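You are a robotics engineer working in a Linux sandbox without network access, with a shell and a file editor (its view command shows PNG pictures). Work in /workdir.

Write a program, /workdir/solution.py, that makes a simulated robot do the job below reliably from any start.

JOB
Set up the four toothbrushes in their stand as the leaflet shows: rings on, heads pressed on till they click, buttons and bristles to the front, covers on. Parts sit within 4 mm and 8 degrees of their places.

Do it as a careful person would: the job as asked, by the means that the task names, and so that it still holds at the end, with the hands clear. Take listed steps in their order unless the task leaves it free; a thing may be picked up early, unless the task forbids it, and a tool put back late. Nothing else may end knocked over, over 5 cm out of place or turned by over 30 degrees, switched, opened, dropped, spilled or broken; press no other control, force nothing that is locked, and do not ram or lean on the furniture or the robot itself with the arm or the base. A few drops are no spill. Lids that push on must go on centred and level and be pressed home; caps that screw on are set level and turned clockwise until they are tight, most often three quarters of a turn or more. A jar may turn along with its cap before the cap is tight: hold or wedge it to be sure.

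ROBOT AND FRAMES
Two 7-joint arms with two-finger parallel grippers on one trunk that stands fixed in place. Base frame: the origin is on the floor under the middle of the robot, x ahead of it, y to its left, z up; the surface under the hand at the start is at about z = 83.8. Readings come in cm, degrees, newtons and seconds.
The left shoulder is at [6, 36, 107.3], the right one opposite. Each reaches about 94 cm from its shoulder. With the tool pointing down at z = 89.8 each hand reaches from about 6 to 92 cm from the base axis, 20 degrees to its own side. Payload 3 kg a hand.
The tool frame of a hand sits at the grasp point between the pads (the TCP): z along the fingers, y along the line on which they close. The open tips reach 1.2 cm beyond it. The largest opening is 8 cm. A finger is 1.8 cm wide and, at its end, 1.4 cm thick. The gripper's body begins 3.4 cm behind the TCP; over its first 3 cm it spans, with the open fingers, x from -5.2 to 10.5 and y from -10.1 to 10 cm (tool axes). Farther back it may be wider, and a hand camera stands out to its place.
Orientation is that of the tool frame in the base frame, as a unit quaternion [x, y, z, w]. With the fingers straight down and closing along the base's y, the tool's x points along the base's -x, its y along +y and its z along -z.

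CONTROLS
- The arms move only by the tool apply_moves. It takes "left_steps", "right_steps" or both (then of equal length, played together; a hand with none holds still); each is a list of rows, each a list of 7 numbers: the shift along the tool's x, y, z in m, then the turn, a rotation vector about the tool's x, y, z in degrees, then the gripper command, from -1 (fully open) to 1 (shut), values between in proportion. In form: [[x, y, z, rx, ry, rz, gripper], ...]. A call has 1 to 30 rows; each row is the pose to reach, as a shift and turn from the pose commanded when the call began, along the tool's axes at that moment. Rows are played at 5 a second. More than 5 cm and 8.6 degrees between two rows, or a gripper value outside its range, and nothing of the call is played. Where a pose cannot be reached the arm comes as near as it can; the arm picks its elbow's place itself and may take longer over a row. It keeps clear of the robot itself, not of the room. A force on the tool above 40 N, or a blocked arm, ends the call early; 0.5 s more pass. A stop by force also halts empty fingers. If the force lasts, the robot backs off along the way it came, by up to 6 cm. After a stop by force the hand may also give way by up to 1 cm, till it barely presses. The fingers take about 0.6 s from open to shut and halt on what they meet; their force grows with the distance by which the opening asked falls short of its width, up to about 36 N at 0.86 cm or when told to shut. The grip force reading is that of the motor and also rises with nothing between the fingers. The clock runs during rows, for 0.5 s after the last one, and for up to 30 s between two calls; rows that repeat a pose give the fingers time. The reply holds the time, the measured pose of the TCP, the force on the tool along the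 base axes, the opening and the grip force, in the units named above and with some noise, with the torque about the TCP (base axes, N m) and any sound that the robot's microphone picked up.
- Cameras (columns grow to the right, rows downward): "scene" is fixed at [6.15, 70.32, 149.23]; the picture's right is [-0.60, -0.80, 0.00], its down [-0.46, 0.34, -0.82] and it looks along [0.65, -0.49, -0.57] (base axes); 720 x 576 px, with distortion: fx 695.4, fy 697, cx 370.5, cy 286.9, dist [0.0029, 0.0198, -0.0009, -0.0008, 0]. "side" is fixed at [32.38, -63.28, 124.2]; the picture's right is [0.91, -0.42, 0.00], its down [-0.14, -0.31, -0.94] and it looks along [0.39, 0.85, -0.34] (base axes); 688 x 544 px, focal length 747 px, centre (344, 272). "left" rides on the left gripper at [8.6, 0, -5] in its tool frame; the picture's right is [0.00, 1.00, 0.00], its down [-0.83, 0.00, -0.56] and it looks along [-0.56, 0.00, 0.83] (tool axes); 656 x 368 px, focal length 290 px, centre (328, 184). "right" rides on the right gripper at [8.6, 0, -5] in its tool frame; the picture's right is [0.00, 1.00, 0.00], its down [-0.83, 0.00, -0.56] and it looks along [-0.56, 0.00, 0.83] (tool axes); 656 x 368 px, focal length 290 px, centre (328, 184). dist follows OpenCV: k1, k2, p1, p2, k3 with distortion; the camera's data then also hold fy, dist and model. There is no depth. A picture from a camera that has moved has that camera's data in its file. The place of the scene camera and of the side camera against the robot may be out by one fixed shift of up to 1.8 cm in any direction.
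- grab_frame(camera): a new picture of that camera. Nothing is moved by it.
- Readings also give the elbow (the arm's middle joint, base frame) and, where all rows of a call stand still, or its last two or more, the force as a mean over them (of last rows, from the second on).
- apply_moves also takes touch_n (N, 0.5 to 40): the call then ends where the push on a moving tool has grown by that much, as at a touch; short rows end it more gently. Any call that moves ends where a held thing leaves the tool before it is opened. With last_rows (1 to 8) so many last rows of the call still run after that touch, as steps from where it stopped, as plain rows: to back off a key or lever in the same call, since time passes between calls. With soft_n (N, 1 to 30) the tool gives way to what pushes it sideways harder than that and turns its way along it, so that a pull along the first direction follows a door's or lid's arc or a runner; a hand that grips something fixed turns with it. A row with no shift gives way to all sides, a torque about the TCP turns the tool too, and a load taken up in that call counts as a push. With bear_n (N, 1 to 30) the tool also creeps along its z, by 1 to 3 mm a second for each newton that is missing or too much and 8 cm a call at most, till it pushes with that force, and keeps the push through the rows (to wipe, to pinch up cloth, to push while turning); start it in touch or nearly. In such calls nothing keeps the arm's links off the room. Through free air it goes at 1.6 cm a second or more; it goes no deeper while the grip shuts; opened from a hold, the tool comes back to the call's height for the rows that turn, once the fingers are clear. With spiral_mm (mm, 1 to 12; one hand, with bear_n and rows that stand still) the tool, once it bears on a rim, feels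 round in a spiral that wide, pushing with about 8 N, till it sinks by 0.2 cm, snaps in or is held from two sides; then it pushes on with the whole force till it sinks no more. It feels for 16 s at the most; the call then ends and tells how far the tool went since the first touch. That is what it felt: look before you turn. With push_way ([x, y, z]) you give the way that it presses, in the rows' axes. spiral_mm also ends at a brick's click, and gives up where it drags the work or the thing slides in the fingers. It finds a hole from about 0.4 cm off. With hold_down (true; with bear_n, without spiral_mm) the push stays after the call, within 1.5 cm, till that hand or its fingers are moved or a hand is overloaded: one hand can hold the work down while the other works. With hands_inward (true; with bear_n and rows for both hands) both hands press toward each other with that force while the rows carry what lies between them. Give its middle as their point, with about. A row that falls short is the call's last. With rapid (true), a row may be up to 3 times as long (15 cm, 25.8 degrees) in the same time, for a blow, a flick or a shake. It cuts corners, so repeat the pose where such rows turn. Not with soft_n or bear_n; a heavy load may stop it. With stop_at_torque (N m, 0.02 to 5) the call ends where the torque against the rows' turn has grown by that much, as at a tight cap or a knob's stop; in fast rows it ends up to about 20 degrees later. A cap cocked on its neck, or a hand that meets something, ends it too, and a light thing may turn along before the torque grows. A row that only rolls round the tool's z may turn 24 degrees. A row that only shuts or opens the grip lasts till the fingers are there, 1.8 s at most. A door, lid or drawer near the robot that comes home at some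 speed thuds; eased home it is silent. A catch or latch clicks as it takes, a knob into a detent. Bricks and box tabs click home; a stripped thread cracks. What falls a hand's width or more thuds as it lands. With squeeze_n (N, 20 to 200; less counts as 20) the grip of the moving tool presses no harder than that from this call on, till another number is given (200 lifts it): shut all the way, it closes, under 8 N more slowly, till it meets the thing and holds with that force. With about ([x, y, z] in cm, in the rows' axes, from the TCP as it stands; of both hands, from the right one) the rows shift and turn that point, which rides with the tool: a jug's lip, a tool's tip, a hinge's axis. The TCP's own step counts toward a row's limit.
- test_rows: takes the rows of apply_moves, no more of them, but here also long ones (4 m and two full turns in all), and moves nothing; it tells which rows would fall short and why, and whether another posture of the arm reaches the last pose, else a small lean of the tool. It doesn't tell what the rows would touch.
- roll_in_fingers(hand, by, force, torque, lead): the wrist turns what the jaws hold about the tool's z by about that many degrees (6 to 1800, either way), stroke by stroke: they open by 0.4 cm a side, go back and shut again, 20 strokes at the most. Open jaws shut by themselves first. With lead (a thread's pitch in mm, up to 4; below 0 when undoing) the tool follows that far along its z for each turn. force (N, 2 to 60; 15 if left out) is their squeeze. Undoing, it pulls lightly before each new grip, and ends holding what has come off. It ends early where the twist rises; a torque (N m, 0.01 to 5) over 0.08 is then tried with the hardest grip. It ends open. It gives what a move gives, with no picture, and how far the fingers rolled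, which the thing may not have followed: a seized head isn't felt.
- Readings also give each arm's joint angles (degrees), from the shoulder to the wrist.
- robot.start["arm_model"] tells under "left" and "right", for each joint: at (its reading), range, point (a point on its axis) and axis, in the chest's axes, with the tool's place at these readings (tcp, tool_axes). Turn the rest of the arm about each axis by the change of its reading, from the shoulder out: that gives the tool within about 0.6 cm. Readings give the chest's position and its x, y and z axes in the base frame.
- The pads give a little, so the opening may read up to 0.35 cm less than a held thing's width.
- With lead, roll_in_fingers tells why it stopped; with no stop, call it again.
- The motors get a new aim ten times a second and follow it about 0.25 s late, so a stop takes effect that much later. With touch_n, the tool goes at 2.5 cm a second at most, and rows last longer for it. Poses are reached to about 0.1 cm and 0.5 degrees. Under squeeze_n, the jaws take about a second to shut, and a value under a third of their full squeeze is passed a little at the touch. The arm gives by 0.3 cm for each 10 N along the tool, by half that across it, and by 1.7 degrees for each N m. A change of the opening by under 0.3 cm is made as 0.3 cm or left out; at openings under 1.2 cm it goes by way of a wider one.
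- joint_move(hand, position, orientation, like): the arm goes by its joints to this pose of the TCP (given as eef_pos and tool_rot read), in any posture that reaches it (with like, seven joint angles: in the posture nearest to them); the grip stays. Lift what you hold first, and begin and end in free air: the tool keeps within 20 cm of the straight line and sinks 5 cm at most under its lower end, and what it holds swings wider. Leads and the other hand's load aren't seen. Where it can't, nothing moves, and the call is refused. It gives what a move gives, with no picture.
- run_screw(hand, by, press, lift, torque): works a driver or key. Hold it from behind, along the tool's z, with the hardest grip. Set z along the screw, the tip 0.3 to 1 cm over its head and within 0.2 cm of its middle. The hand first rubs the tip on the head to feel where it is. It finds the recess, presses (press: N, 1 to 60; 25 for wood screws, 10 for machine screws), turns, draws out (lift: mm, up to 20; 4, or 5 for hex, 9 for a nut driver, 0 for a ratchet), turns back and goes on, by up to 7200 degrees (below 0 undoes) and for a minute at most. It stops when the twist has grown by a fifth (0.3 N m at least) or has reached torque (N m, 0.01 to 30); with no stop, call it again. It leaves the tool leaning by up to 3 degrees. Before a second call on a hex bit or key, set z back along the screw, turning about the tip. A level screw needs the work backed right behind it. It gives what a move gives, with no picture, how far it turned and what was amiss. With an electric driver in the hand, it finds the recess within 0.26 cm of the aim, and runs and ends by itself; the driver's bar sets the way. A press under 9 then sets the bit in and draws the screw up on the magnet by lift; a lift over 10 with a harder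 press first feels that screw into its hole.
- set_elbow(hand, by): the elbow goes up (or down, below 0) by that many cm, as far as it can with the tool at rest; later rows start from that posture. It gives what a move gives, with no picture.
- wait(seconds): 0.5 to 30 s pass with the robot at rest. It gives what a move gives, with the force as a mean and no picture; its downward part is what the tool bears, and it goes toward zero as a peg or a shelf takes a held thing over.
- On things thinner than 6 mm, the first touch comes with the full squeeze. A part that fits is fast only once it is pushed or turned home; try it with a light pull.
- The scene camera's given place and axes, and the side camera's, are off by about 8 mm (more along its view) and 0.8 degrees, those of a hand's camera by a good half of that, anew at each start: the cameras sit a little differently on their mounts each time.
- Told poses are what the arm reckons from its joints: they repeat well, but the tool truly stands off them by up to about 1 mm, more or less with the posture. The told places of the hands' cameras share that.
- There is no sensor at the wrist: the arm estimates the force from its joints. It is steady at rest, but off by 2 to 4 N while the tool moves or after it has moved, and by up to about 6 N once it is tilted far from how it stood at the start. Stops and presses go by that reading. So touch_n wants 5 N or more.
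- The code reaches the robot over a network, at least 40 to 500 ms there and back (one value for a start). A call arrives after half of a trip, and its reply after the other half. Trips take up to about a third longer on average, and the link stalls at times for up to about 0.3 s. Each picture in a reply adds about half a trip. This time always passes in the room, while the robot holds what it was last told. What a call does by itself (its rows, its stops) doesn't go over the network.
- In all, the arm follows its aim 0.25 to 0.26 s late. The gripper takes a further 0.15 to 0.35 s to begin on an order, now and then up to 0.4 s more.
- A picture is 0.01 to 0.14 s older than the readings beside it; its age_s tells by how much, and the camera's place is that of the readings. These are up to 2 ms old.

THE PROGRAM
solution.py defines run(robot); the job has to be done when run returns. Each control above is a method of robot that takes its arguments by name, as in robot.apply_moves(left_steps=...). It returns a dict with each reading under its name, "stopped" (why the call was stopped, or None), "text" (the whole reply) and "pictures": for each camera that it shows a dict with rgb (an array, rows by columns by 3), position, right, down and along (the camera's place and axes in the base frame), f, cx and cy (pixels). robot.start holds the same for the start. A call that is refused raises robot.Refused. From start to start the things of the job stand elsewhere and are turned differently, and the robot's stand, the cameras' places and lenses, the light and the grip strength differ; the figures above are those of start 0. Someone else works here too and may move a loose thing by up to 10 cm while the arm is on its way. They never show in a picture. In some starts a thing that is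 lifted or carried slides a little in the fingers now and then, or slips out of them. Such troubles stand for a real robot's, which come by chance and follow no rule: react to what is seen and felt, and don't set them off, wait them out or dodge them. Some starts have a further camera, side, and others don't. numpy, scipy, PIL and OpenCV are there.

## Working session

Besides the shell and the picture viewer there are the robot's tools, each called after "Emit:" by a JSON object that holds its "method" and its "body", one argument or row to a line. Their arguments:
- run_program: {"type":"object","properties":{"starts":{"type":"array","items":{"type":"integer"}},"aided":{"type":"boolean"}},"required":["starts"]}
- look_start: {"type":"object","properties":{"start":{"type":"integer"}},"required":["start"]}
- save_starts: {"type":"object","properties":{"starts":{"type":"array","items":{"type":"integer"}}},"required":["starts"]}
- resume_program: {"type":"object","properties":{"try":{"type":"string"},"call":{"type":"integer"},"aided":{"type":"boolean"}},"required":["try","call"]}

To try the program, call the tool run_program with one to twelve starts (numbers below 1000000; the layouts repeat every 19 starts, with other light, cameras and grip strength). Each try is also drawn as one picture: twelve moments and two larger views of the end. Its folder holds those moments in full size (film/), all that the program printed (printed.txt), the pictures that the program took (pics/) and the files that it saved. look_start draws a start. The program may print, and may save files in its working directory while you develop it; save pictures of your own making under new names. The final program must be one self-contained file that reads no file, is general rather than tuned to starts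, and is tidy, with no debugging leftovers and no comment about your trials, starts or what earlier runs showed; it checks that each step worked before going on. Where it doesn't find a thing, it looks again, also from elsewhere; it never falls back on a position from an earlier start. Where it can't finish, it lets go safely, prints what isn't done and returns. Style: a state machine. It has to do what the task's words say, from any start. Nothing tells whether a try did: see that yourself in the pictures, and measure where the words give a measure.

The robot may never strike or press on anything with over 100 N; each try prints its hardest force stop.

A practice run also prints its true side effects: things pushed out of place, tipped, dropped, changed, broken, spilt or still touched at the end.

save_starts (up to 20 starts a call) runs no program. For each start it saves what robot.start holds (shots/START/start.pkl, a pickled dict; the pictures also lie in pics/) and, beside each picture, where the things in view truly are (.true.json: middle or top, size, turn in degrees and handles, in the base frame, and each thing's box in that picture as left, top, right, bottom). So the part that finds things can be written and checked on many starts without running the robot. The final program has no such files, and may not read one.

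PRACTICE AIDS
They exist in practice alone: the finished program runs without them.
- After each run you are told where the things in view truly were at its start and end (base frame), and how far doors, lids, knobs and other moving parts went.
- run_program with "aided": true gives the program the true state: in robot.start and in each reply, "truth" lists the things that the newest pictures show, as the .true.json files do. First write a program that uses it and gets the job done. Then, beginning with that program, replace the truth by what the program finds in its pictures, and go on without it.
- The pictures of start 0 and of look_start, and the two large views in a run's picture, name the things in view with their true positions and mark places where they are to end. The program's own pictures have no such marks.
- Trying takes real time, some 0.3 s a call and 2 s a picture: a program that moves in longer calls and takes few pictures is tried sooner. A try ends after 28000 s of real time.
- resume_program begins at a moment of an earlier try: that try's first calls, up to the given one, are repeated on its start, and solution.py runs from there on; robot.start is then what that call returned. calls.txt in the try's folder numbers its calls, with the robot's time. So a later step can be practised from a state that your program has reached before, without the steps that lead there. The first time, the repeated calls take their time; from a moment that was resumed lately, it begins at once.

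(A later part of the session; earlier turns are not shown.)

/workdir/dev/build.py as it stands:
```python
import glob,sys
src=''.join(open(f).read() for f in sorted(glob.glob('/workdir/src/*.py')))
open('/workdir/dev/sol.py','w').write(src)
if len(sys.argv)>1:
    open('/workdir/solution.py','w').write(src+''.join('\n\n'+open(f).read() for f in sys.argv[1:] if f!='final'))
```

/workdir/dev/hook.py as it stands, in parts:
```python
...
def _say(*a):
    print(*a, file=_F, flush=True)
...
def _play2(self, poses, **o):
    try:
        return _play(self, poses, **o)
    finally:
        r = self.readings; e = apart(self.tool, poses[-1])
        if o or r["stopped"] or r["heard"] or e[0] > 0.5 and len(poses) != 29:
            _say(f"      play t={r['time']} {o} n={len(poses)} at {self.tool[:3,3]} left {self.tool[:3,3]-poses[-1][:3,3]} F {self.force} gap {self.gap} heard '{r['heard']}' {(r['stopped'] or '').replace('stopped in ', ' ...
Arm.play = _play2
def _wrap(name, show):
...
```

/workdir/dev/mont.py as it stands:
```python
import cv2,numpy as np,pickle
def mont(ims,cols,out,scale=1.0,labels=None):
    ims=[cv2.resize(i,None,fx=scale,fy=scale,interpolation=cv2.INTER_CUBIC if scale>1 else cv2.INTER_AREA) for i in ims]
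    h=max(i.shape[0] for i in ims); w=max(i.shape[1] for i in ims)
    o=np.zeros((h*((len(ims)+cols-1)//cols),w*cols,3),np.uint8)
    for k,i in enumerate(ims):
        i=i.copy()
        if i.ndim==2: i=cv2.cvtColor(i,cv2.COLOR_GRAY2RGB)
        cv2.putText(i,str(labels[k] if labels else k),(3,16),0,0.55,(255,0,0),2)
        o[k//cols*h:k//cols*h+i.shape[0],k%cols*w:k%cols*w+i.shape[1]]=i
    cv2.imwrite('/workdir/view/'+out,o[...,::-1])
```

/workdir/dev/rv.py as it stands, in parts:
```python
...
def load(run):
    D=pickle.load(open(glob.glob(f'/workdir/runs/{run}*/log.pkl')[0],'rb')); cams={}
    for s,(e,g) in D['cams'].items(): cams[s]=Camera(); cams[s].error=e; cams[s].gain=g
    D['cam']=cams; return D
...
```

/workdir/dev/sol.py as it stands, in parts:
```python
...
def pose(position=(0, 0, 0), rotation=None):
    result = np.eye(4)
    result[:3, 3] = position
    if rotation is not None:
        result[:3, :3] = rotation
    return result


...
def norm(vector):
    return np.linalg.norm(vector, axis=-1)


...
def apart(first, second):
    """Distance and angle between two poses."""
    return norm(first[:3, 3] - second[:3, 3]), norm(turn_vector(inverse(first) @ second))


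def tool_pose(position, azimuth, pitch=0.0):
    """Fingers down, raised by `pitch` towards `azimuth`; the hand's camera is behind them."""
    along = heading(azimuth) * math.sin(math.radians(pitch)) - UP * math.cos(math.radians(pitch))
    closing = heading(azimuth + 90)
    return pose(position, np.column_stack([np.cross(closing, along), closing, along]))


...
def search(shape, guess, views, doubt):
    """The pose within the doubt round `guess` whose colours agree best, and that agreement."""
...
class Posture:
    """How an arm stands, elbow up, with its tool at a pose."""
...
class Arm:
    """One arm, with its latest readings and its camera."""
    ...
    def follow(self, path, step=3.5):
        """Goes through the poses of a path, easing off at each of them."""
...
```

View /workdir/runs/016_start2/film.png

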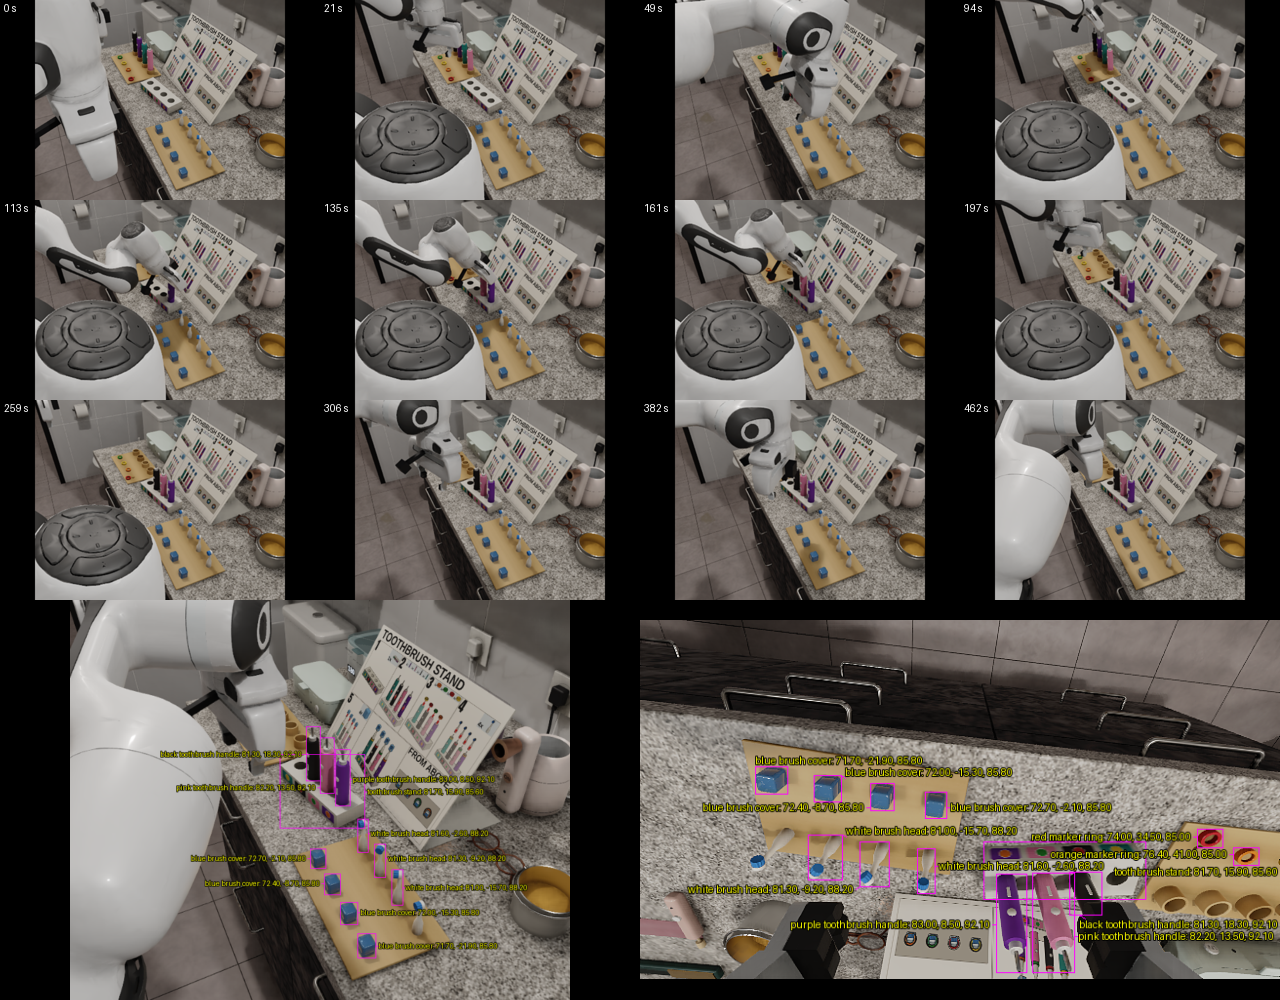

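```bash
cd /workdir && tail -8 runs/016_start2/calls.txt | cut -c1-400; echo; tail -5 runs/016_start6/calls.txt | cut -c1-400; echo; cat > /tmp/mv.py <<'E'
import pickle,glob,numpy as np,sys
for run in sorted(glob.glob('/workdir/runs/01[56]_*')):
    D=pickle.load(open(run+'/log.pkl','rb')); last={}
    for i,l in enumerate(D['log']):
        cur={}
        for t in l['truth']:
            cur.setdefault(t['name'],[]).append(t)
        for n,ts in cur.items():
            if 'head' in n or 'cover' in n:
                for t in ts:
                    c=np.array(t['centre'])
                    if c[2]>92: continue
                    seen=last.setdefault(n,[])
                    if i<12: seen.append(c)
                    elif seen and min(np.linalg.norm(c-s) for s in seen)>0.25:
                        print(run[-11:],i,l['state'],n,c,t['tilt'], 'near',min(np.linalg.norm(c-s) for s in seen).round(2)); seen.append(c)
                continue
            t=ts[0]; c=np.array(t['centre'])
            held=any(k in n and col in n for k,col,_ in l['loads'].values())
            if n in last and np.linalg.norm(c-last[n])>0.25 and not held and l['state']!='verify':
                print(run[-11:],i,l['state'],n,last[n],c,t['tilt'])
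            last[n]=c
E
python3 /tmp/mv.py | head -60
```

```text
184 450.9 s grab_frame
185 453.7 s apply_moves
186 453.8 s grab_frame
187 457.4 s apply_moves
188 457.4 s grab_frame
189 459.7 s apply_moves
190 460.5 s apply_moves
191 461.6 s apply_moves

263 567.1 s apply_moves
264 568.7 s apply_moves
265 569.9 s apply_moves
266 575.0 s apply_moves
267 576.0 s apply_moves

016_start10 41 align white brush head [68.9  7.1 89.6] 1 near 14.82
016_start10 42 approach white brush head [68.9  7.1 87.4] 0 near 2.2
/016_start2 22 survey teal toothbrush handle [85.4 40.9 92. ] [-6.  73.9  1.3] 90
/016_start2 22 survey red marker ring [74.8 33.  85. ] [74.  34.5 85. ] 0
/016_start6 37 align white brush head [68.8  7.1 89.6] 0 near 22.3
/016_start6 38 approach white brush head [68.7  7.1 87.4] 0 near 2.2
/016_start6 51 align blue brush cover [68.9  7.1 87.3] 0 near 17.75
/016_start6 52 approach blue brush cover [68.9  7.2 85. ] 0 near 2.3
```

```bash
cd /workdir && for s in 7 10; do echo "--- $s"; grep -A7 'head at' runs/016_start$s/dev.txt | grep -v '^--' | cut -c1-200 | sed 's/play t=[0-9.]* //' | head -40; done
```

```text
--- 7
== call 167 t=368 cpu=67 head at [ 72.11 -26.78  84.59] -> 1 right side 22 pitch 20 cost 3.7
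    sight_loose #48 head d [ 0.07 -0.04 -0.02] -1 err [ 0.19  0.08 -0.03] 1 lean 0.1/0
      {'touch_n': 6} n=17 at [ 72.19 -26.81  89.21] left [ 0.    0.01 -0.05] F [0.  0.9 1.6] gap 3.42 heard '' 
    sight_held #49 head s 0.74/133 d [-0.09  0.04 -0.01] [-0.08  0.49  0.34] err [0.09 0.12 0.02] 1 lean 0.4/0
    sight_fitted #49 black handle s 0.84/139 d [ 0.23  0.15 -0.01] -2 err [0.02 0.08 0.04] -1 lean 0.1/0
      {'touch_n': 7} n=8 at [ 74.71   7.86 103.33] left [0.05 0.03 1.19] F [-0.2  1.5 -0.1] gap 0.66 heard '' row 7 (right hand): TOUCH
      {'touch_n': 30} n=18 at [ 74.59   7.81 102.2 ] left [-0.07 -0.02  1.56] F [ 0.   0.8 19.3] gap 0.66 heard 'snap' 
      {} n=4 at [ 74.68   7.79 106.53] left [ 0.02 -0.04 -1.41] F [-0.6  2.4 -0.9] gap 2.97 heard '' 
== call 184 t=408 cpu=69 head at [ 72.06 -13.56  84.61] -> 0 left side -10 pitch 30 cost 4.6
    sight_loose #51 head d [-0.16 -0.13 -0.06] -0 err [-0.12  0.01 -0.06] 0 lean 0.2/0
      {'touch_n': 6} n=17 at [ 71.86 -13.71  89.38] left [-0.02 -0.02  0.1 ] F [-0.1  1.6  1.8] gap 3.36 heard '' 
    sight_held #52 head s 0.68/137 d [-0.08 -0.03  0.06] [ 0.53 -0.71  5.36] err [ 0.04 -0.01 -0.14] -14 lean 1.3/2
    sight_fitted #52 teal handle s 0.93/131 d [ 0.1   0.01 -0.06] 0 err [-0.19 -0.07 -0.01] 0 lean 0.4/0
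    sight_held #53 head s 0.74/141 d [-0.01  0.01  0.01] [ 0.02 -0.48  3.31] err [ 0.   -0.01 -0.11] -12 lean 0.4/1
    sight_fitted #53 teal handle s 0.87/139 d [ 0.12  0.01 -0.06] -0 err [-0.18 -0.06 -0.01] 0 lean 0.4/0
      {'touch_n': 7} n=9 at [ 74.43  12.66 103.36] left [ 0.06 -0.04  1.16] F [ 1.4  1.  -0.3] gap 0.69 heard '' row 7 (left hand): TOUCH
== call 204 t=453 cpu=70 head at [ 72.11 -20.18  84.59] -> 2 right side 0 pitch 25 cost 2.6
    sight_loose #55 head d [ 0.01  0.01 -0.02] -1 err [ 0.12  0.23 -0.03] 0 lean 0.2/0
      {'touch_n': 6} n=17 at [ 72.09 -20.17  89.38] left [-0.02  0.01  0.08] F [-0.2  3.3  2.7] gap 3.36 heard '' 
    sight_held #56 head s 0.85/123 d [-0.07  0.02  0.09] [-0.09  0.65 -0.04] err [ 0.13  0.14 -0.04] -1 lean 0.4/0
    sight_fitted #56 pink handle s 0.86/160 d [ 0.2   0.11 -0.03] 1 err [0.02 0.1  0.02] 0 lean 0.1/0
      {'touch_n': 7} n=9 at [ 74.92   2.76 102.92] left [-0.02 -0.01  0.74] F [-0.1  2.4 -0.1] gap 0.72 heard '' row 9 (right hand): TOUCH
      {'touch_n': 30} n=15 at [ 74.96   2.81 102.27] left [0.02 0.04 1.59] F [-1.9  1.5 22.4] gap 0.72 heard 'snap' 
      {} n=4 at [ 74.98   2.78 106.39] left [ 0.04  0.01 -1.59] F [ 0.4  1.4 -2.1] gap 3.03 heard '' 
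== call 221 t=491 cpu=70 head at [ 72.17 -33.4   84.59] -> 3 right side 0 pitch 20 cost 2.2
    sight_loose #58 head d [ 0.01 -0.02 -0.  ] -0 
      {'touch_n': 6} n=17 at [ 72.19 -33.47  89.25] left [ 0.01 -0.05 -0.03] F [-1.2  1.   2.2] gap 3.42 heard '' 
    sight_held #59 head s 0.81/118 d [-0.07  0.05  0.05] [0.06 0.85 0.21] 
    sight_fitted #59 purple handle s 0.92/147 d [ 0.25  0.1  -0.02] 1 err [0.02 0.13 0.03] 0 lean 0.1/0
      {'touch_n': 7} n=8 at [ 75.09  -2.26 102.94] left [-0.03  0.06  0.85] F [ 0.4 -0.2 -1.1] gap 0.72 heard '' row 7 (right hand): TOUCH
      {'touch_n': 30} n=16 at [ 75.17  -2.31 102.15] left [0.05 0.01 1.56] F [-0.8  3.3 21.7] gap 0.72 heard 'snap' 
      {} n=4 at [ 75.12  -2.37 106.41] left [-0.   -0.05 -1.48] F [0.6 1.8 0.5] gap 3.03 heard '' 
--- 10
== call 142 t=335 cpu=44 head at [77.34 -5.18 84.63] -> 0 left side 35 pitch 20 cost 7.1
    sight_loose #37 head d [ 0.07  0.03 -0.03] 0 err [ 0.21 -0.06 -0.01] 0 lean 0.2/0
      {'touch_n': 6} n=17 at [77.42 -5.11 89.28] left [ 0.01  0.06 -0.  ] F [ 0.1 -0.5 -0.3] gap 3.46 heard '' 
    sight_held #38 head s 0.83/89 d [ 0.14 -0.11  0.01] [-0.3  -0.59  0.25] err [ 0.25 -0.   -0.08] -4 lean 0.6/0
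    sight_fitted #38 teal handle s 0.71/153 d [ 0.02  0.03 -0.01] 1 err [ 0.1  -0.07  0.04] 1 lean 0.1/0
      {'touch_n': 7} n=9 at [ 79.13  19.   103.13] left [ 0.02 -0.01  0.96] F [-0.4 -0.9 -1. ] gap 0.68 heard '' row 8 (left hand): TOUCH
      {'touch_n': 30} n=17 at [ 79.14  18.99 102.19] left [ 0.03 -0.02  1.52] F [-1.7  1.2 22. ] gap 0.68 heard 'snap' 
      {} n=4 at [ 78.94  18.97 106.56] left [-0.17 -0.04 -1.41] F [ 0.8 -0.7 -1. ] gap 2.99 heard '' 
== call 158 t=372 cpu=50 head at [ 76.81 -18.37  84.61] -> [69.    7.17 83.8 ] right side -10 pitch 10 cost 11.9
    sight_loose #40 head d [ 0.02 -0.05 -0.02] -1 err [ 0.13 -0.11 -0.02] -1 lean 0.1/0
      {'touch_n': 6} n=17 at [ 76.83 -18.41  89.17] left [ 0.  0. -0.] F [-1.2 -0.4  1.3] gap 3.38 heard '' 
    sight_held #41 head s 0.82/74 d [-0.03 -0.04  0.  ] [ 0.27  0.14 -0.06] err [ 0.11  0.04 -0.02] -2 lean 0.4/1
  put_down
      {'touch_n': 5} n=8 at [69.01  7.23 88.4 ] left [-0.01 -0.01  0.52] F [ 0.3 -0.7  1.2] gap 0.68 heard '' row 8 (right hand): TOUCH
== call 172 t=414 cpu=51 head at [ 77.08 -11.77  84.61] -> 2 right side 10 pitch 30 cost 4.1
    sight_loose #42 head d [ 0.1   0.05 -0.02] -1 err [ 0.18  0.09 -0.01] 2 lean 0.2/0
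      {'touch_n': 6} n=17 at [ 77.25 -11.71  89.41] left [ 0.07 -0.    0.08] F [-0.2 -1.2 -0.3] gap 3.38 heard '' 
    sight_held #43 head s 0.93/92 d [ 0.02 -0.06 -0.02] [-0.06 -0.03 -0.05] err [ 0.3  -0.02 -0.06] 2 lean 0.3/1
    sight_fitted #43 pink handle s 0.86/161 d [0.   0.02 0.  ] 0 err [ 0.08 -0.09  0.05] 1 lean 0.1/0
      {'touch_n': 7} n=8 at [ 77.78   9.1  103.48] left [0.02 0.04 1.14] F [ 0.3 -1.2 -1.3] gap 0.68 heard '' row 7 (right hand): TOUCH
      {'touch_n': 30} n=18 at [ 77.79   9.13 102.34] left [0.03 0.07 1.5 ] F [ 0.2 -1.7 16.1] gap 0.68 heard 'snap' 
      {} n=4 at [ 77.8    9.03 106.81] left [ 0.04 -0.03 -1.33] F [ 1.  -1.1 -2.3] gap 2.99 heard '' 
== call 187 t=448 cpu=53 head at [69.    7.17 83.8 ] -> 1 left side -35 pitch 10 cost 3.8
    sight_loose #45 head d [ 0.02 -0.04 -0.02] 3 err [ 0.11  0.03 -0.02] 0 lean 0.1/0
      {'touch_n': 6} n=17 at [69.04  7.12 88.39] left [ 0.03 -0.01  0.02] F [-0.5 -0.8  0.4] gap 3.38 heard '' 
    sight_held #46 head s 0.87/79 d [ 0.05 -0.11  0.05] [-0.38 -0.31 -0.25] err [ 0.19 -0.11 -0.12] -0 lean 0.6/0
    sight_fitted #46 black handle s 0.79/126 d [-0.01 -0.05 -0.02] -1 err [ 0.02 -0.04  0.03] -1 lean 0.2/0
      {'touch_n': 7} n=9 at [ 78.55  14.08 103.1 ] left [0.05 0.01 1.06] F [-0.9 -1.6 -1.6] gap 0.72 heard '' row 7 (left hand): TOUCH
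      {'touch_n': 30} n=18 at [ 78.52  14.03 102.  ] left [ 0.02 -0.04  1.46] F [-1.2 -0.3 18.9] gap 0.72 heard 'snap' 
      {} n=4 at [ 78.47  14.08 106.52] left [-0.03  0.01 -1.32] F [-1.  -0.3 -1.3] gap 3.02 heard '' 
== call 205 t=494 cpu=54 head at [ 76.57 -24.96  84.62] -> 3 right side 22 pitch 25 cost 3.4
    sight_loose #48 head d [ 0.04 -0.01 -0.02] 5 
      {'touch_n': 6} n=17 at [ 76.59 -25.    89.25] left [-0.   -0.01 -0.06] F [-0.9  0.6  0.3] gap 3.38 heard '' 
    sight_held #49 head s 0.98/84 d [ 0.11 -0.02 -0.05] [ 0.01 -0.34 -0.5 ] 
    sight_fitted #49 purple handle s 0.89/171 d [ 0.03  0.07 -0.03] -1 err [0.13 0.04 0.02] -0 lean 0.2/0
      {'touch_n': 7} n=8 at [ 77.17   4.11 103.56] left [ 0.03 -0.03  1.38] F [-0.4  0.2  1.3] gap 0.68 heard '' row 5 (right hand): TOUCH
      {'touch_n': 30} n=20 at [ 77.16   4.19 102.21] left [0.02 0.05 1.53] F [-1.  -2.3 18.1] gap 0.68 heard 'snap' 
      {} n=4 at [ 77.2    4.1  106.48] left [ 0.06 -0.04 -1.5 ] F [ 0.9 -2.6 -1.3] gap 2.95 heard '' 
```

```bash
cd /workdir && export OMP_NUM_THREADS=1 && python3 dev/rv.py 016_start7 51 52 53 54 && python3 - <<'E'
import pickle
D=pickle.load(open('/workdir/runs/016_start7/log.pkl','rb'))
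for i in (51,52,53,54):
    l=D['log'][i]; print(i,l['gap'],l['tool'][:3].round(2).tolist())
    for t in l['truth']:
        if 'head' in t['name']: print('   ',t['centre'],t['yaw'],t['tilt'])
E
```

```text
51 3.36 [[-0.85, 0.17, 0.49, 72.08], [0.15, 0.99, -0.08, -13.55], [-0.5, 0.0, -0.86, 95.17]]
    [72.0, -13.7, 88.2] -90.0 0
    [72.0, -20.4, 88.2] -50.0 0
    [74.5, 7.7, 101.1] -88.0 1
52 0.69 [[-0.86, 0.12, 0.5, 74.05], [0.1, 0.99, -0.06, 12.66], [-0.51, 0.0, -0.86, 105.15]]
    [73.9, 12.6, 104.1] -67.0 2
    [72.0, -20.4, 88.2] -50.0 0
    [74.5, 7.7, 101.1] -88.0 1
53 0.69 [[-0.86, 0.2, 0.48, 74.28], [0.17, 0.98, -0.11, 12.66], [-0.49, -0.01, -0.87, 105.06]]
    [74.1, 12.6, 104.0] -71.0 1
    [72.0, -20.4, 88.2] -50.0 0
    [74.5, 7.7, 101.1] -88.0 1
54 3.0 [[-0.85, 0.25, 0.46, 74.34], [0.21, 0.97, -0.14, 12.73], [-0.48, -0.02, -0.88, 107.97]]
    [74.3, 12.7, 101.1] -76.0 1
    [72.0, -20.4, 88.2] -50.0 0
    [74.5, 7.8, 101.1] -88.0 0
```

View /tmp/v.png

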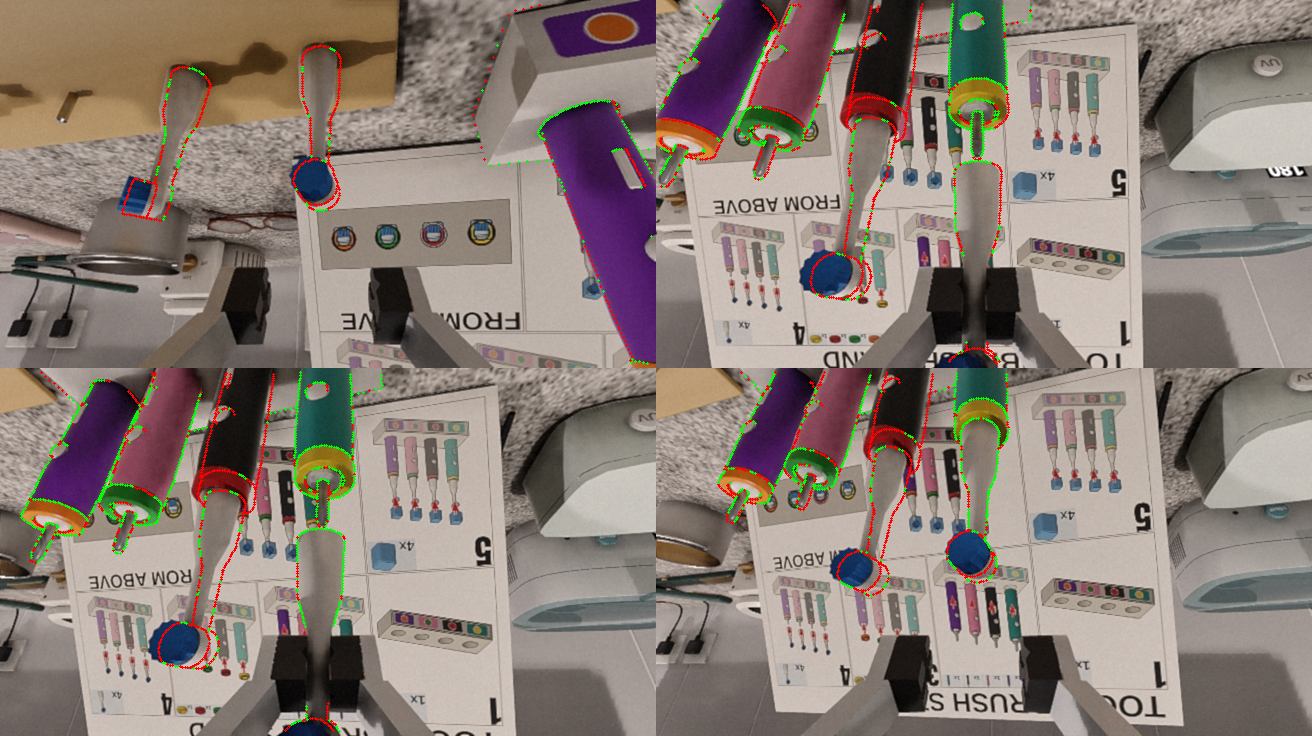

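```bash
cd /workdir && cat > /tmp/st.py <<'E'
import re,glob
rows=[]
for f in sorted(glob.glob('/workdir/runs/01[56]_*/dev.txt')):
    cur=None
    for l in open(f):
        m=re.match(r'== call (\d+) t=\S+ cpu=\S+ (.*?) at .* (left|right) side (\S+) pitch (\S+)',l)
        if m: cur=dict(run=f.split('/')[-2][4:],name=m[2],arm=m[3],side=m[4],pitch=m[5],held=[],loose=None,end=None); rows.append(cur); continue
        if not cur: continue
        m=re.search(r'err \[(.*?)\] (\S+) lean (\S+)/(\S+)',l)
        if 'sight_loose' in l and m: cur['loose']=m[2]
        if 'sight_held' in l:
            d=re.search(r's (\S+)/(\d+) d \[(.*?)\] \[(.*?)\]',l); cur['held'].append((d[1],[float(x) for x in d[3].split()],[float(x) for x in d[4].split()],m and m[2],m and m[4]))
        if 'sight_fitted' in l and m and cur['name'] in l: cur['end']=m[2]
print('HEADS')
for r in rows:
    if r['name']=='head' and r['held']:
        h=r['held'][0]; print(r['run'],r['arm'][0],r['side'],r['pitch'],'loose',r['loose'],'held',h[0],'dyaw',h[2][2],'err',h[3],'tilt',h[4],'verify err',r['end'],sep=' ',end=' | \n')
print('OTHERS with large change')
for r in rows:
    if r['name']!='head':
        for h in r['held']:
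            if max(map(abs,h[1]))>0.2 or max(map(abs,h[2]))>2 or h[3] and abs(float(h[3]))>2 or float(h[0])<0.6: print(r['run'],r['name'],r['arm'][0],r['side'],r['pitch'],h)
E
python3 /tmp/st.py
```

```text
HEADS
start1 r 10 30 loose 2 held 0.81 dyaw -1.61 err 3 tilt 0 verify err 1 | 
start1 r 22 25 loose 2 held 0.78 dyaw 1.15 err 2 tilt 0 verify err 2 | 
start1 r 10 30 loose 0 held 0.74 dyaw -0.98 err 4 tilt 0 verify err 0 | 
start1 r 0 25 loose None held 0.84 dyaw 0.05 err None tilt None verify err None | 
start10 l 35 20 loose 0 held 0.83 dyaw 0.25 err -4 tilt 0 verify err 1 | 
start10 r -10 10 loose -1 held 0.82 dyaw -0.06 err -2 tilt 1 verify err None | 
start10 r 10 30 loose 2 held 0.93 dyaw -0.05 err 2 tilt 1 verify err 2 | 
start10 l -35 10 loose 0 held 0.87 dyaw -0.25 err -0 tilt 0 verify err 1 | 
start10 r 22 25 loose None held 0.98 dyaw -0.5 err None tilt None verify err None | 
start11 l 0 30 loose None held 0.70 dyaw -8.27 err None tilt None verify err None | 
start11 l -35 20 loose -1 held 0.77 dyaw -1.01 err 0 tilt 0 verify err 1 | 
start11 l 0 10 loose -1 held 0.85 dyaw -0.31 err -1 tilt 0 verify err -1 | 
start11 l 0 25 loose -1 held 0.75 dyaw 0.01 err -0 tilt 0 verify err -1 | 
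start3 r 22 25 loose -0 held 0.70 dyaw 1.6 err 2 tilt 1 verify err 2 | 
start3 r 10 30 loose 0 held 0.76 dyaw -0.74 err 1 tilt 0 verify err 1 | 
start3 l 0 30 loose -0 held 0.77 dyaw -0.72 err -1 tilt 1 verify err 1 | 
start3 r 0 20 loose None held 0.74 dyaw 3.13 err None tilt None verify err None | 
start4 r 10 25 loose 1 held 0.94 dyaw 0.07 err 2 tilt 0 verify err 1 | 
start4 r 22 25 loose None held 0.77 dyaw -0.08 err None tilt None verify err None | 
start4 r 0 20 loose -2 held 0.96 dyaw -0.16 err -3 tilt 0 verify err -2 | 
start4 r 0 10 loose 0 held 0.96 dyaw -0.29 err 0 tilt 1 verify err 1 | 
start6 r -10 20 loose 0 held 0.85 dyaw -0.19 err -2 tilt 0 verify err None | 
start6 r 22 30 loose 1 held 0.94 dyaw 0.22 err 1 tilt 0 verify err 1 | 
start6 r 22 30 loose 2 held 0.88 dyaw -0.53 err -0 tilt 0 verify err 1 | 
start6 l -10 20 loose -1 held 0.84 dyaw 1.77 err -1 tilt 0 verify err -0 | 
start6 r 10 20 loose None held 0.83 dyaw -0.97 err None tilt None verify err None | 
start7 r 22 20 loose 1 held 0.74 dyaw 0.34 err 1 tilt 0 verify err 1 | 
start7 l -10 30 loose 0 held 0.68 dyaw 5.36 err -14 tilt 2 verify err -3 | 
start7 r 0 25 loose 0 held 0.85 dyaw -0.04 err -1 tilt 0 verify err -0 | 
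start7 r 0 20 loose None held 0.81 dyaw 0.21 err None tilt None verify err None | 
start8 r 22 30 loose 1 held 0.93 dyaw -0.21 err 1 tilt 0 verify err 1 | 
start8 r 22 30 loose -0 held 0.90 dyaw -0.29 err -0 tilt 0 verify err 0 | 
start8 r 0 10 loose None held 0.90 dyaw -0.32 err None tilt None verify err None | 
start8 r 22 30 loose 1 held 0.88 dyaw 1.22 err 2 tilt 0 verify err 1 | 
start8 l -35 10 loose None held 0.97 dyaw -0.92 err None tilt None verify err None | 
start9 r -35 30 loose -1 held 0.78 dyaw -0.85 err -1 tilt 0 verify err 2 | 
start9 r -35 25 loose 0 held 0.82 dyaw 0.96 err 5 tilt 1 verify err 2 | 
start9 r -10 25 loose -1 held 0.78 dyaw 2.46 err -1 tilt 0 verify err 0 | 
start9 r -35 10 loose None held 0.89 dyaw 0.73 err None tilt None verify err None | 
OTHERS with large change
start0 black handle l 0 0 ('0.56', [0.0, 0.07, 0.02], [0.73, 0.24, -0.38], '-0', '1')
start0 green ring l -150 0 ('0.52', [0.12, -0.08, 0.04], [-0.31, 0.15, -0.2], '0', '0')
start0 red ring l -180 0 ('0.55', [0.13, -0.06, -0.01], [-0.06, -0.33, -0.1], '-0', '1')
start0 yellow ring l -165 0 ('0.18', [0.03, -0.04, 0.01], [-0.02, -0.07, -0.13], '0', '1')
start1 orange ring l 150 25 ('0.54', [0.11, -0.02, 0.03], [-0.08, -0.01, 0.12], '-0', '0')
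start10 teal handle l 0 10 ('0.80', [-0.13, -0.03, -0.11], [0.4, 0.85, 5.28], '0', '0')
start18 orange ring l -150 25 ('0.75', [0.18, -0.21, -0.03], [-0.22, -1.26, -0.0], '0', '1')
start18 green ring l 165 25 ('0.66', [0.03, -0.11, -0.11], [2.55, 3.28, 0.0], '-0', '0')
start18 green ring l 165 25 ('0.82', [0.0, -0.07, 0.11], [-2.26, -3.19, -0.0], '0', '4')
start7 cover l -180 10 ('0.73', [-0.03, -0.27, -0.01], [0.22, 0.34, 0.21], '-1', '1')
```

```bash
cd /workdir
cat > /tmp/exp1.py <<'E'
np.set_printoptions(precision=2, suppress=True, linewidth=200)
def run(robot):
    r = dict(robot.start)
    r.update(robot.wait(seconds=0.5))
    r.setdefault("chest position", [0,0,107.3])
    arm = Arm(robot, "right", r)
    print(r["text"])
    goal = tool_pose((60, 2, 108.8), 20, -10)
    def play(self, poses, **o):
        print(robot.test_rows(**self.rows(poses))["text"])
        reply = robot.apply_moves(**self.rows(poses), **o); self.readings.update(reply); print(reply["text"]); return reply["stopped"]
    Arm.play = play
    for g in (goal, tool_pose((48,-48,111.8),0)):
        try: arm.follow([g])
        except Setback as e: print(e)
E
python3 dev/build.py /tmp/exp1.py
```

```text
(no output)
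```

Emit:
{"method": "resume_program", "body": {
  "try": "016_start2",
  "call": 188
}}

```text
start 2: the program ran to its end; ended at 467 s after 7 calls; force stops 0; side effects: tb teal on the floor; picture: runs/017_start2/film.png
truly, at the start (base frame, cm): toothbrush stand middle [81.7, 15.9, 85.6], turned -80.0 degrees; teal toothbrush handle middle [85.4, 40.9, 92.0], turned -90.0 degrees; yellow marker ring middle [76.4, 47.6, 85.0], turned -90.0 degrees; blue brush cover middle [72.7, -2.1, 85.8], turned -93.0 degrees; black toothbrush handle middle [85.4, 54.1, 92.0], turned -90.0 degrees; red marker ring middle [74.8, 33.0, 85.0], turned -53.0 degrees; blue brush cover middle [72.4, -8.7, 85.8], turned -93.0 degrees; pink toothbrush handle middle [85.3, 34.3, 92.0], turned -90.0 degrees; green marker ring middle [76.4, 54.2, 85.0], turned -90.0 degrees; blue brush cover middle [72.0, -15.3, 85.8], turned -93.0 degrees; purple toothbrush handle middle [85.4, 47.5, 92.0], turned -90.0 degrees; orange marker ring middle [76.4, 41.0, 85.0], turned -90.0 degrees; blue brush cover middle [71.7, -21.9, 85.8], turned -93.0 degrees; white brush head middle [81.6, -2.6, 88.2], turned -93.0 degrees; white brush head middle [81.3, -9.2, 88.2], turned -53.0 degrees; white brush head middle [81.0, -15.7, 88.2], turned -123.0 degrees
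truly, at the end (base frame, cm): toothbrush stand middle [81.7, 15.9, 85.6], turned -80.0 degrees; teal toothbrush handle middle [-6.0, 73.9, 1.3], turned -99.0 degrees; yellow marker ring middle [76.4, 47.6, 85.0], turned -90.0 degrees; blue brush cover middle [72.7, -2.1, 85.8], turned -93.0 degrees; black toothbrush handle middle [81.3, 18.3, 92.1], turned -80.0 degrees; red marker ring middle [74.0, 34.5, 85.0], turned -67.0 degrees; blue brush cover middle [72.4, -8.7, 85.8], turned -93.0 degrees; pink toothbrush handle middle [82.2, 13.5, 92.1], turned -80.0 degrees; green marker ring middle [76.4, 54.2, 85.0], turned -90.0 degrees; blue brush cover middle [72.0, -15.3, 85.8], turned -93.0 degrees; purple toothbrush handle middle [83.0, 8.5, 92.1], turned -80.0 degrees; orange marker ring middle [76.4, 41.0, 85.0], turned -90.0 degrees; blue brush cover middle [71.7, -21.9, 85.8], turned -93.0 degrees; white brush head middle [81.6, -2.6, 88.2], turned -93.0 degrees; white brush head middle [81.3, -9.2, 88.2], turned -53.0 degrees; white brush head middle [81.0, -15.7, 88.2], turned -123.0 degrees
 47.97, 111.77]
left_tool_rot: [0.002, 1.0, 0.001, 0.0]
left_ft_force: [-1.6, -0.8, 1.6]
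left_moment: [0.02, -0.46, -0.15]
left_finger_gap: 4.37
left_finger_force: 0.1
left_joint angles: [55.4, -45.7, -57.1, 131.4, -37.7, 80.2, 15.4]
left_elbow: [0.6, 56.01, 132.6]
right_eef_pos: [62.35, 0.78, 108.83]
right_tool_rot: [-0.059, 0.998, -0.015, -0.035]
right_ft_force: [-0.4, 0.2, 0.4]
right_moment: [-0.02, -0.28, 0.02]
right_finger_gap: 8.0
right_finger_force: 0.1
right_joint angles: [163.7, -62.7, -89.5, 76.3, -61.0, 100.3, 55.3]
right_elbow: [35.22, -36.0, 121.89]
right hand out of reach, approached as far as the arm can: row 7 (row 7: joint 1 at its end (1 is at the shoulder); short by 0.8 cm and 4.0 degrees)
right joints allow a turn about the tool's z of: [60.0, -260.0]
chest position: [0.02, 0.01, 107.31]
chest axes: [[1.0, 0.0, -0.0001], [0.0, 1.0, -0.0001], [0.0001, 0.0001, 1.0]]
the right arm didn't get through: None
every row is in reach
time: 465.7
left_eef_pos: [48.01, 47.97, 111.78]
left_tool_rot: [0.002, 1.0, 0.001, 0.0]
left_ft_force: [0.0, -0.2, 3.2]
left_moment: [-0.19, -0.36, -0.21]
left_finger_gap: 4.37
left_finger_force: 0.0
left_joint angles: [55.4, -45.6, -57.1, 131.4, -37.6, 80.2, 15.4]
left_elbow: [0.6, 55.9, 132.59]
right_eef_pos: [47.86, -47.98, 111.83]
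right_tool_rot: [0.001, 1.0, -0.003, 0.0]
right_ft_force: [1.4, 1.0, 1.4]
right_moment: [-0.1, 0.1, 0.18]
right_finger_gap: 8.0
right_finger_force: 0.1
right_joint angles: [80.6, -81.4, -57.8, 127.6, -62.5, 109.3, 35.4]
right_elbow: [7.89, -67.29, 116.4]
right joints allow a turn about the tool's z of: [120.0, -250.0]
chest position: [0.01, 0.0, 107.31]
chest axes: [[1.0, 0.0, 0.0], [0.0, 1.0, 0.0], [0.0, 0.0, 1.0]]
every row is in reach
time: 466.7
left_eef_pos: [48.0, 47.97, 111.78]
left_tool_rot: [0.002, 1.0, 0.001, 0.0]
left_ft_force: [-0.1, 0.1, 3.3]
left_moment: [-0.25, -0.35, -0.21]
left_finger_gap: 4.37
left_finger_force: 0.0
left_joint angles: [55.4, -45.6, -57.1, 131.4, -37.6, 80.2, 15.4]
left_elbow: [0.58, 55.99, 132.6]
right_eef_pos: [47.94, -48.04, 111.83]
right_tool_rot: [0.001, 1.0, 0.002, 0.002]
right_ft_force: [0.4, 1.2, -0.1]
right_moment: [-0.15, -0.04, 0.17]
right_finger_gap: 8.0
right_finger_force: 0.2
right_joint angles: [80.6, -81.7, -57.8, 127.5, -62.5, 109.0, 35.3]
right_elbow: [7.91, -67.4, 116.2]
right joints allow a turn about the tool's z of: [120.0, -250.0]
chest position: [0.01, 0.0, 107.31]
chest axes: [[1.0, 0.0, 0.0], [0.0, 1.0, 0.0], [0.0, 0.0, 1.0]]
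```

```bash
cd /workdir && export OMP_NUM_THREADS=1 && cat > /tmp/el.py <<'E'
import sys; sys.path.insert(0,'/workdir/dev')
from util import *
for run in sys.argv[1:]:
    C=pickle.load(open(f'/workdir/runs/{run}/cp.pkl','rb')); print(run)
    for k,c in C.items():
        r=c['readings']; out=[]
        for s,sg in (('left',1),('right',-1)):
            t=pose(r[s+'_eef_pos'],Rotation.from_quat(r[s+'_tool_rot']).as_matrix())
            if abs(t[0,3]-48)<1: continue
            p=Posture(np.array([6,36*sg,107.3]),t)
            print(' ',k,s[0],np.round(r[s+'_joint angles']).astype(int).tolist(),'elbow',np.round(r[s+'_elbow']).astype(int).tolist(),'model',p.elbow.round().astype(int).tolist(),'stretch %.1f'%p.stretch)
E
python3 /tmp/el.py 016_start6 016_start2 016_start9; python3 - <<'E'
import pickle,json
s=pickle.load(open('/workdir/shots/0/start.pkl','rb'))
m=s['arm_model']
for side in m:
    print(side, json.dumps(m[side])[:1500])
E
```

```text
016_start6
  27 r [31, 21, 4, 90, -12, 56, 40] elbow [22, -26, 134] model [22, -25, 134] stretch 61.2
  44 l [25, 39, -15, 71, 18, 63, -44] elbow [31, 27, 127] model [31, 29, 127] stretch 66.6
  59 l [37, 31, -20, 92, 20, 34, -14] elbow [26, 24, 130] model [27, 28, 131] stretch 60.5
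  73 l [38, 37, -19, 76, 14, 58, -5] elbow [28, 23, 128] model [29, 26, 128] stretch 65.3
  86 l [40, 38, -17, 74, 11, 59, 1] elbow [27, 21, 127] model [29, 24, 128] stretch 66.0
  100 l [36, 38, -16, 74, 11, 59, -3] elbow [28, 23, 127] model [29, 26, 128] stretch 65.9
  114 l [39, 39, -16, 72, 10, 60, 2] elbow [28, 21, 127] model [29, 24, 127] stretch 66.4
  129 l [29, 39, -19, 72, 14, 61, -11] elbow [30, 26, 127] model [31, 29, 127] stretch 66.4
  142 l [33, 38, -18, 74, 12, 60, -7] elbow [29, 24, 127] model [30, 27, 128] stretch 65.9
  157 r [41, 40, -6, 84, -15, 44, 57] elbow [26, -19, 126] model [27, -20, 127] stretch 63.2
  173 r [38, 50, -5, 50, -15, 56, 42] elbow [30, -19, 121] model [30, -19, 122] stretch 70.4
  190 r [39, 37, -8, 72, -14, 46, 40] elbow [27, -21, 128] model [27, -22, 128] stretch 66.4
  208 l [22, 30, -8, 81, 13, 50, -24] elbow [28, 29, 130] model [28, 30, 131] stretch 64.1
  225 r [48, 36, -24, 73, 2, 58, 39] elbow [25, -20, 128] model [27, -23, 129] stretch 66.2
  238 r [52, 47, -22, 80, 14, 48, 30] elbow [26, -16, 124] model [29, -20, 124] stretch 64.4
  256 l [10, 26, 12, 88, -5, 42, 0] elbow [26, 31, 132] model [26, 29, 132] stretch 62.0
016_start2
  27 r [32, 22, 2, 90, -11, 56, 39] elbow [22, -25, 134] model [22, -25, 134] stretch 61.3
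  43 l [43, 43, -30, 77, 5, 38, 32] elbow [28, 21, 125] model [30, 26, 127] stretch 65.2
  56 l [40, 37, -28, 86, 4, 33, 28] elbow [28, 23, 128] model [29, 28, 129] stretch 62.6
  70 l [34, 33, -24, 89, 3, 36, 25] elbow [28, 26, 130] model [28, 30, 130] stretch 61.7
  134 r [52, 29, -23, 77, 13, 87, 8] elbow [22, -21, 131] model [24, -24, 132] stretch 65.4
016_start9
  29 r [33, 22, 1, 90, -11, 56, 39] elbow [22, -25, 134] model [22, -25, 134] stretch 61.3
  46 l [52, 49, -42, 72, 25, 48, 15] elbow [28, 18, 124] model [30, 25, 126] stretch 66.3
  60 l [49, 44, -37, 71, 22, 64, 16] elbow [27, 19, 126] model [30, 25, 127] stretch 66.6
  75 l [53, 41, -40, 75, 26, 73, 59] elbow [25, 19, 127] model [28, 25, 129] stretch 65.5
  88 l [60, 32, -41, 89, 21, 68, 63] elbow [22, 20, 131] model [25, 26, 132] stretch 61.5
  103 l [36, 44, -20, 70, 22, 49, -16] elbow [30, 22, 125] model [31, 26, 126] stretch 66.8
  118 l [40, 41, -24, 71, 18, 62, -13] elbow [28, 22, 126] model [30, 26, 127] stretch 66.5
  131 l [42, 38, -24, 73, 16, 74, -10] elbow [27, 21, 128] model [29, 25, 128] stretch 66.2
  145 l [49, 28, -26, 89, 14, 67, -8] elbow [23, 22, 132] model [25, 26, 132] stretch 61.7
  164 r [12, 55, 30, 48, -10, 56, -30] elbow [34, -26, 120] model [33, -23, 121] stretch 70.7
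  180 r [10, 42, 29, 67, -9, 52, -25] elbow [32, -28, 126] model [29, -24, 127] stretch 67.5
  197 r [2, 38, 38, 76, -5, 55, -47] elbow [30, -30, 128] model [27, -25, 129] stretch 65.5
  214 r [12, 30, 28, 81, -12, 63, -16] elbow [27, -28, 131] model [24, -24, 131] stretch 64.2
  229 r [28, 45, 8, 53, -20, 67, 44] elbow [30, -22, 124] model [29, -21, 124] stretch 69.9
  245 l [34, 44, -17, 58, 2, 61, 28] elbow [30, 23, 125] model [31, 25, 125] stretch 69.3
  262 r [41, 28, -7, 79, -4, 66, 39] elbow [23, -22, 132] model [24, -23, 132] stretch 64.7
  277 r [40, 31, -8, 77, -9, 56, 37] elbow [25, -22, 130] model [25, -23, 130] stretch 65.3
left {"at": [10.19, 3.77, 4.58, 100.25, -0.32, 75.99, 14.85], "range": [[-164.0, 164.0], [-99.0, 99.0], [-164.0, 164.0], [6.0, 174.0], [-164.0, 164.0], [-33.0, 179.0], [-209.0, 119.0]], "point": [[6.0, 36.0, 0.0], [6.0, 36.0, 0.0], [8.04, 35.63, 31.53], [16.0, 33.53, 30.99], [53.96, 23.53, 29.7], [53.96, 23.53, 29.7], [62.47, 21.27, 19.0]], "axis": [[0.0, 0.0, -1.0], [0.1768, 0.9842, 0.0], [-0.0646, 0.0116, -0.9978], [0.2548, 0.967, -0.0053], [-0.9379, 0.2484, 0.242], [0.2561, 0.9667, 0.0001], [-0.0001, -0.0001, 1.0]], "slides": [false, false, false, false, false, false, false], "tcp": [62.47, 21.27, 9.0], "tool_axes": [[-1.0, -0.0003, -0.0001], [-0.0003, 1.0, 0.0001], [0.0001, 0.0001, -1.0]]}
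right {"at": [6.15, -5.54, 5.45, 110.4, 0.54, 75.12, 11.44], "range": [[-164.0, 164.0], [-99.0, 99.0], [-164.0, 164.0], [6.0, 174.0], [-164.0, 164.0], [-33.0, 179.0], [-209.0, 119.0]], "point": [[6.0, -36.0, 0.0], [6.0, -36.0, 0.0], [2.96, -36.33, 31.45], [11.01, -34.67, 32.25], [49.44, -26.82, 30.35], [49.44, -26.82, 30.35], [58.07, -25.07, 19.65]], "axis": [[0.0, 0.0, 1.0], [-0.1071, 0.9943, 0.0], [-0.0961, -0.0103, 0.9953], [-0.2006, 0.9796, -0.0092], [0.9473, 0.1916, -0.2569], [-0.1983, 0.9802, 0.0], [-0.0001, -0.0001, -1.0]], "slides": [false, false, false, false, false, false, false], "tcp": [58.07, -25.07, 9.65], "tool_axes": [[-1.0, 0.0, 0.0001], [0.0, 1.0, -0.0001], [-0.0001, -0.0001, -1.0]]}
```

```bash
cd /workdir && python3 - <<'E'
s=open('dev/hook.py').read()
s=s.replace('''        r = self.readings; e = apart(self.tool, poses[-1])
''','''        r = self.readings; e = apart(self.tool, poses[-1])
        for k in [k for k in r if "out of reach" in k or "clear" in k]:
            _say("      REACH", k[:5], r.pop(k), r[self.side + "_joint angles"], r[self.side + "_elbow"])
''')
s=s.replace('''        r = self.readings; e''','''        r = self.readings; e''').replace('''        if o or r["stopped"]''','''        if e[0] > 1.8 and not o and not r["stopped"]: _say(r["text"])
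        if o or r["stopped"]''')
open('dev/hook.py','w').write(s)
E
echo '016_start6 256' > dev/resume.txt; python3 dev/build.py dev/hook.py
```

```text
(no output)
```

Emit:
{"method": "resume_program", "body": {
  "try": "016_start6",
  "call": 256,
  "aided": true
}}

```text
start 6: the program crashed; ended at 576 s after 11 calls; force stops 0; side effects: tb cover is still touched; picture: runs/018_start6/film.png
truly, at the start (base frame, cm): toothbrush stand middle [77.0, 7.3, 85.6], turned -112.0 degrees; teal toothbrush handle middle [81.0, 31.1, 92.0], turned -92.0 degrees; yellow marker ring middle [72.3, 38.0, 85.0], turned -92.0 degrees; blue brush cover middle [73.4, -10.0, 85.8], turned -94.0 degrees; black toothbrush handle middle [81.5, 44.3, 92.0], turned -92.0 degrees; red marker ring middle [71.8, 24.8, 85.0], turned -92.0 degrees; blue brush cover middle [73.0, -16.6, 85.8], turned -94.0 degrees; pink toothbrush handle middle [80.8, 24.5, 92.0], turned -92.0 degrees; green marker ring middle [70.7, 43.3, 85.0], turned -34.0 degrees; blue brush cover middle [72.5, -23.2, 85.8], turned -94.0 degrees; purple toothbrush handle middle [81.3, 37.7, 92.0], turned -92.0 degrees; orange marker ring middle [72.0, 31.4, 85.0], turned -92.0 degrees; blue brush cover middle [72.1, -29.8, 85.8], turned -94.0 degrees; white brush head middle [82.3, -10.6, 88.2], turned -94.0 degrees; white brush head middle [81.9, -17.3, 88.2], turned -54.0 degrees; white brush head middle [81.4, -23.8, 88.2], turned -124.0 degrees
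truly, at the end (base frame, cm): toothbrush stand middle [77.0, 7.3, 85.6], turned -112.0 degrees; teal toothbrush handle middle [79.8, 14.3, 92.1], turned -111.0 degrees; yellow marker ring middle [79.8, 14.3, 97.1], turned -90.0 degrees; blue brush cover middle [68.9, 7.2, 85.0], turned 179.0 degrees; black toothbrush handle middle [77.9, 9.8, 92.1], turned -112.0 degrees; red marker ring middle [77.8, 9.8, 97.1], turned -100.0 degrees; blue brush cover middle [77.6, 9.8, 103.8], turned -114.0 degrees; pink toothbrush handle middle [76.1, 5.1, 92.1], turned -112.0 degrees; green marker ring middle [76.1, 5.1, 97.1], turned -96.0 degrees; blue brush cover middle [75.8, 3.4, 109.0], turned -109.0 degrees; purple toothbrush handle middle [74.2, 0.4, 92.1], turned -111.0 degrees; orange marker ring middle [74.1, 0.4, 97.1], turned -110.0 degrees; blue brush cover middle [72.1, -29.8, 85.8], turned -94.0 degrees; white brush head middle [79.7, 14.3, 101.1], turned -109.0 degrees; white brush head middle [76.0, 5.1, 101.1], turned -111.0 degrees; white brush head middle [77.8, 9.8, 101.1], turned -113.0 degrees
Setback: the right arm didn't get through: None.
Traceback (most recent call last):
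  File "solution.py", line 1817, in run
    _run(_Robot(robot))
    ~~~~^^^^^^^^^^^^^^^
  File "solution.py", line 1713, in run
    Job(robot).run()
    ~~~~~~~~~~~~~~^^
  File "solution.py", line 1492, in run
    self.finish()
    ~~~~~~~~~~~^^
  File "solution.py", line 1707, in finish
    self.park(arm)
    ~~~~~~~~~^^^^^
  File "solution.py", line 1508, in park
    self.travel(arm, goal)
    ~~~~~~~~~~~^^^^^^^^^^^
  File "solution.py", line 1503, in travel
    arm.follow(path)
    ~~~~~~~~~~^^^^^^
  File "solution.py", line 990, in follow
    raise Setback(f"the {self.side} arm didn't get through: {stopped}")
<run_path>.Setback: the right arm didn't get through: None
```

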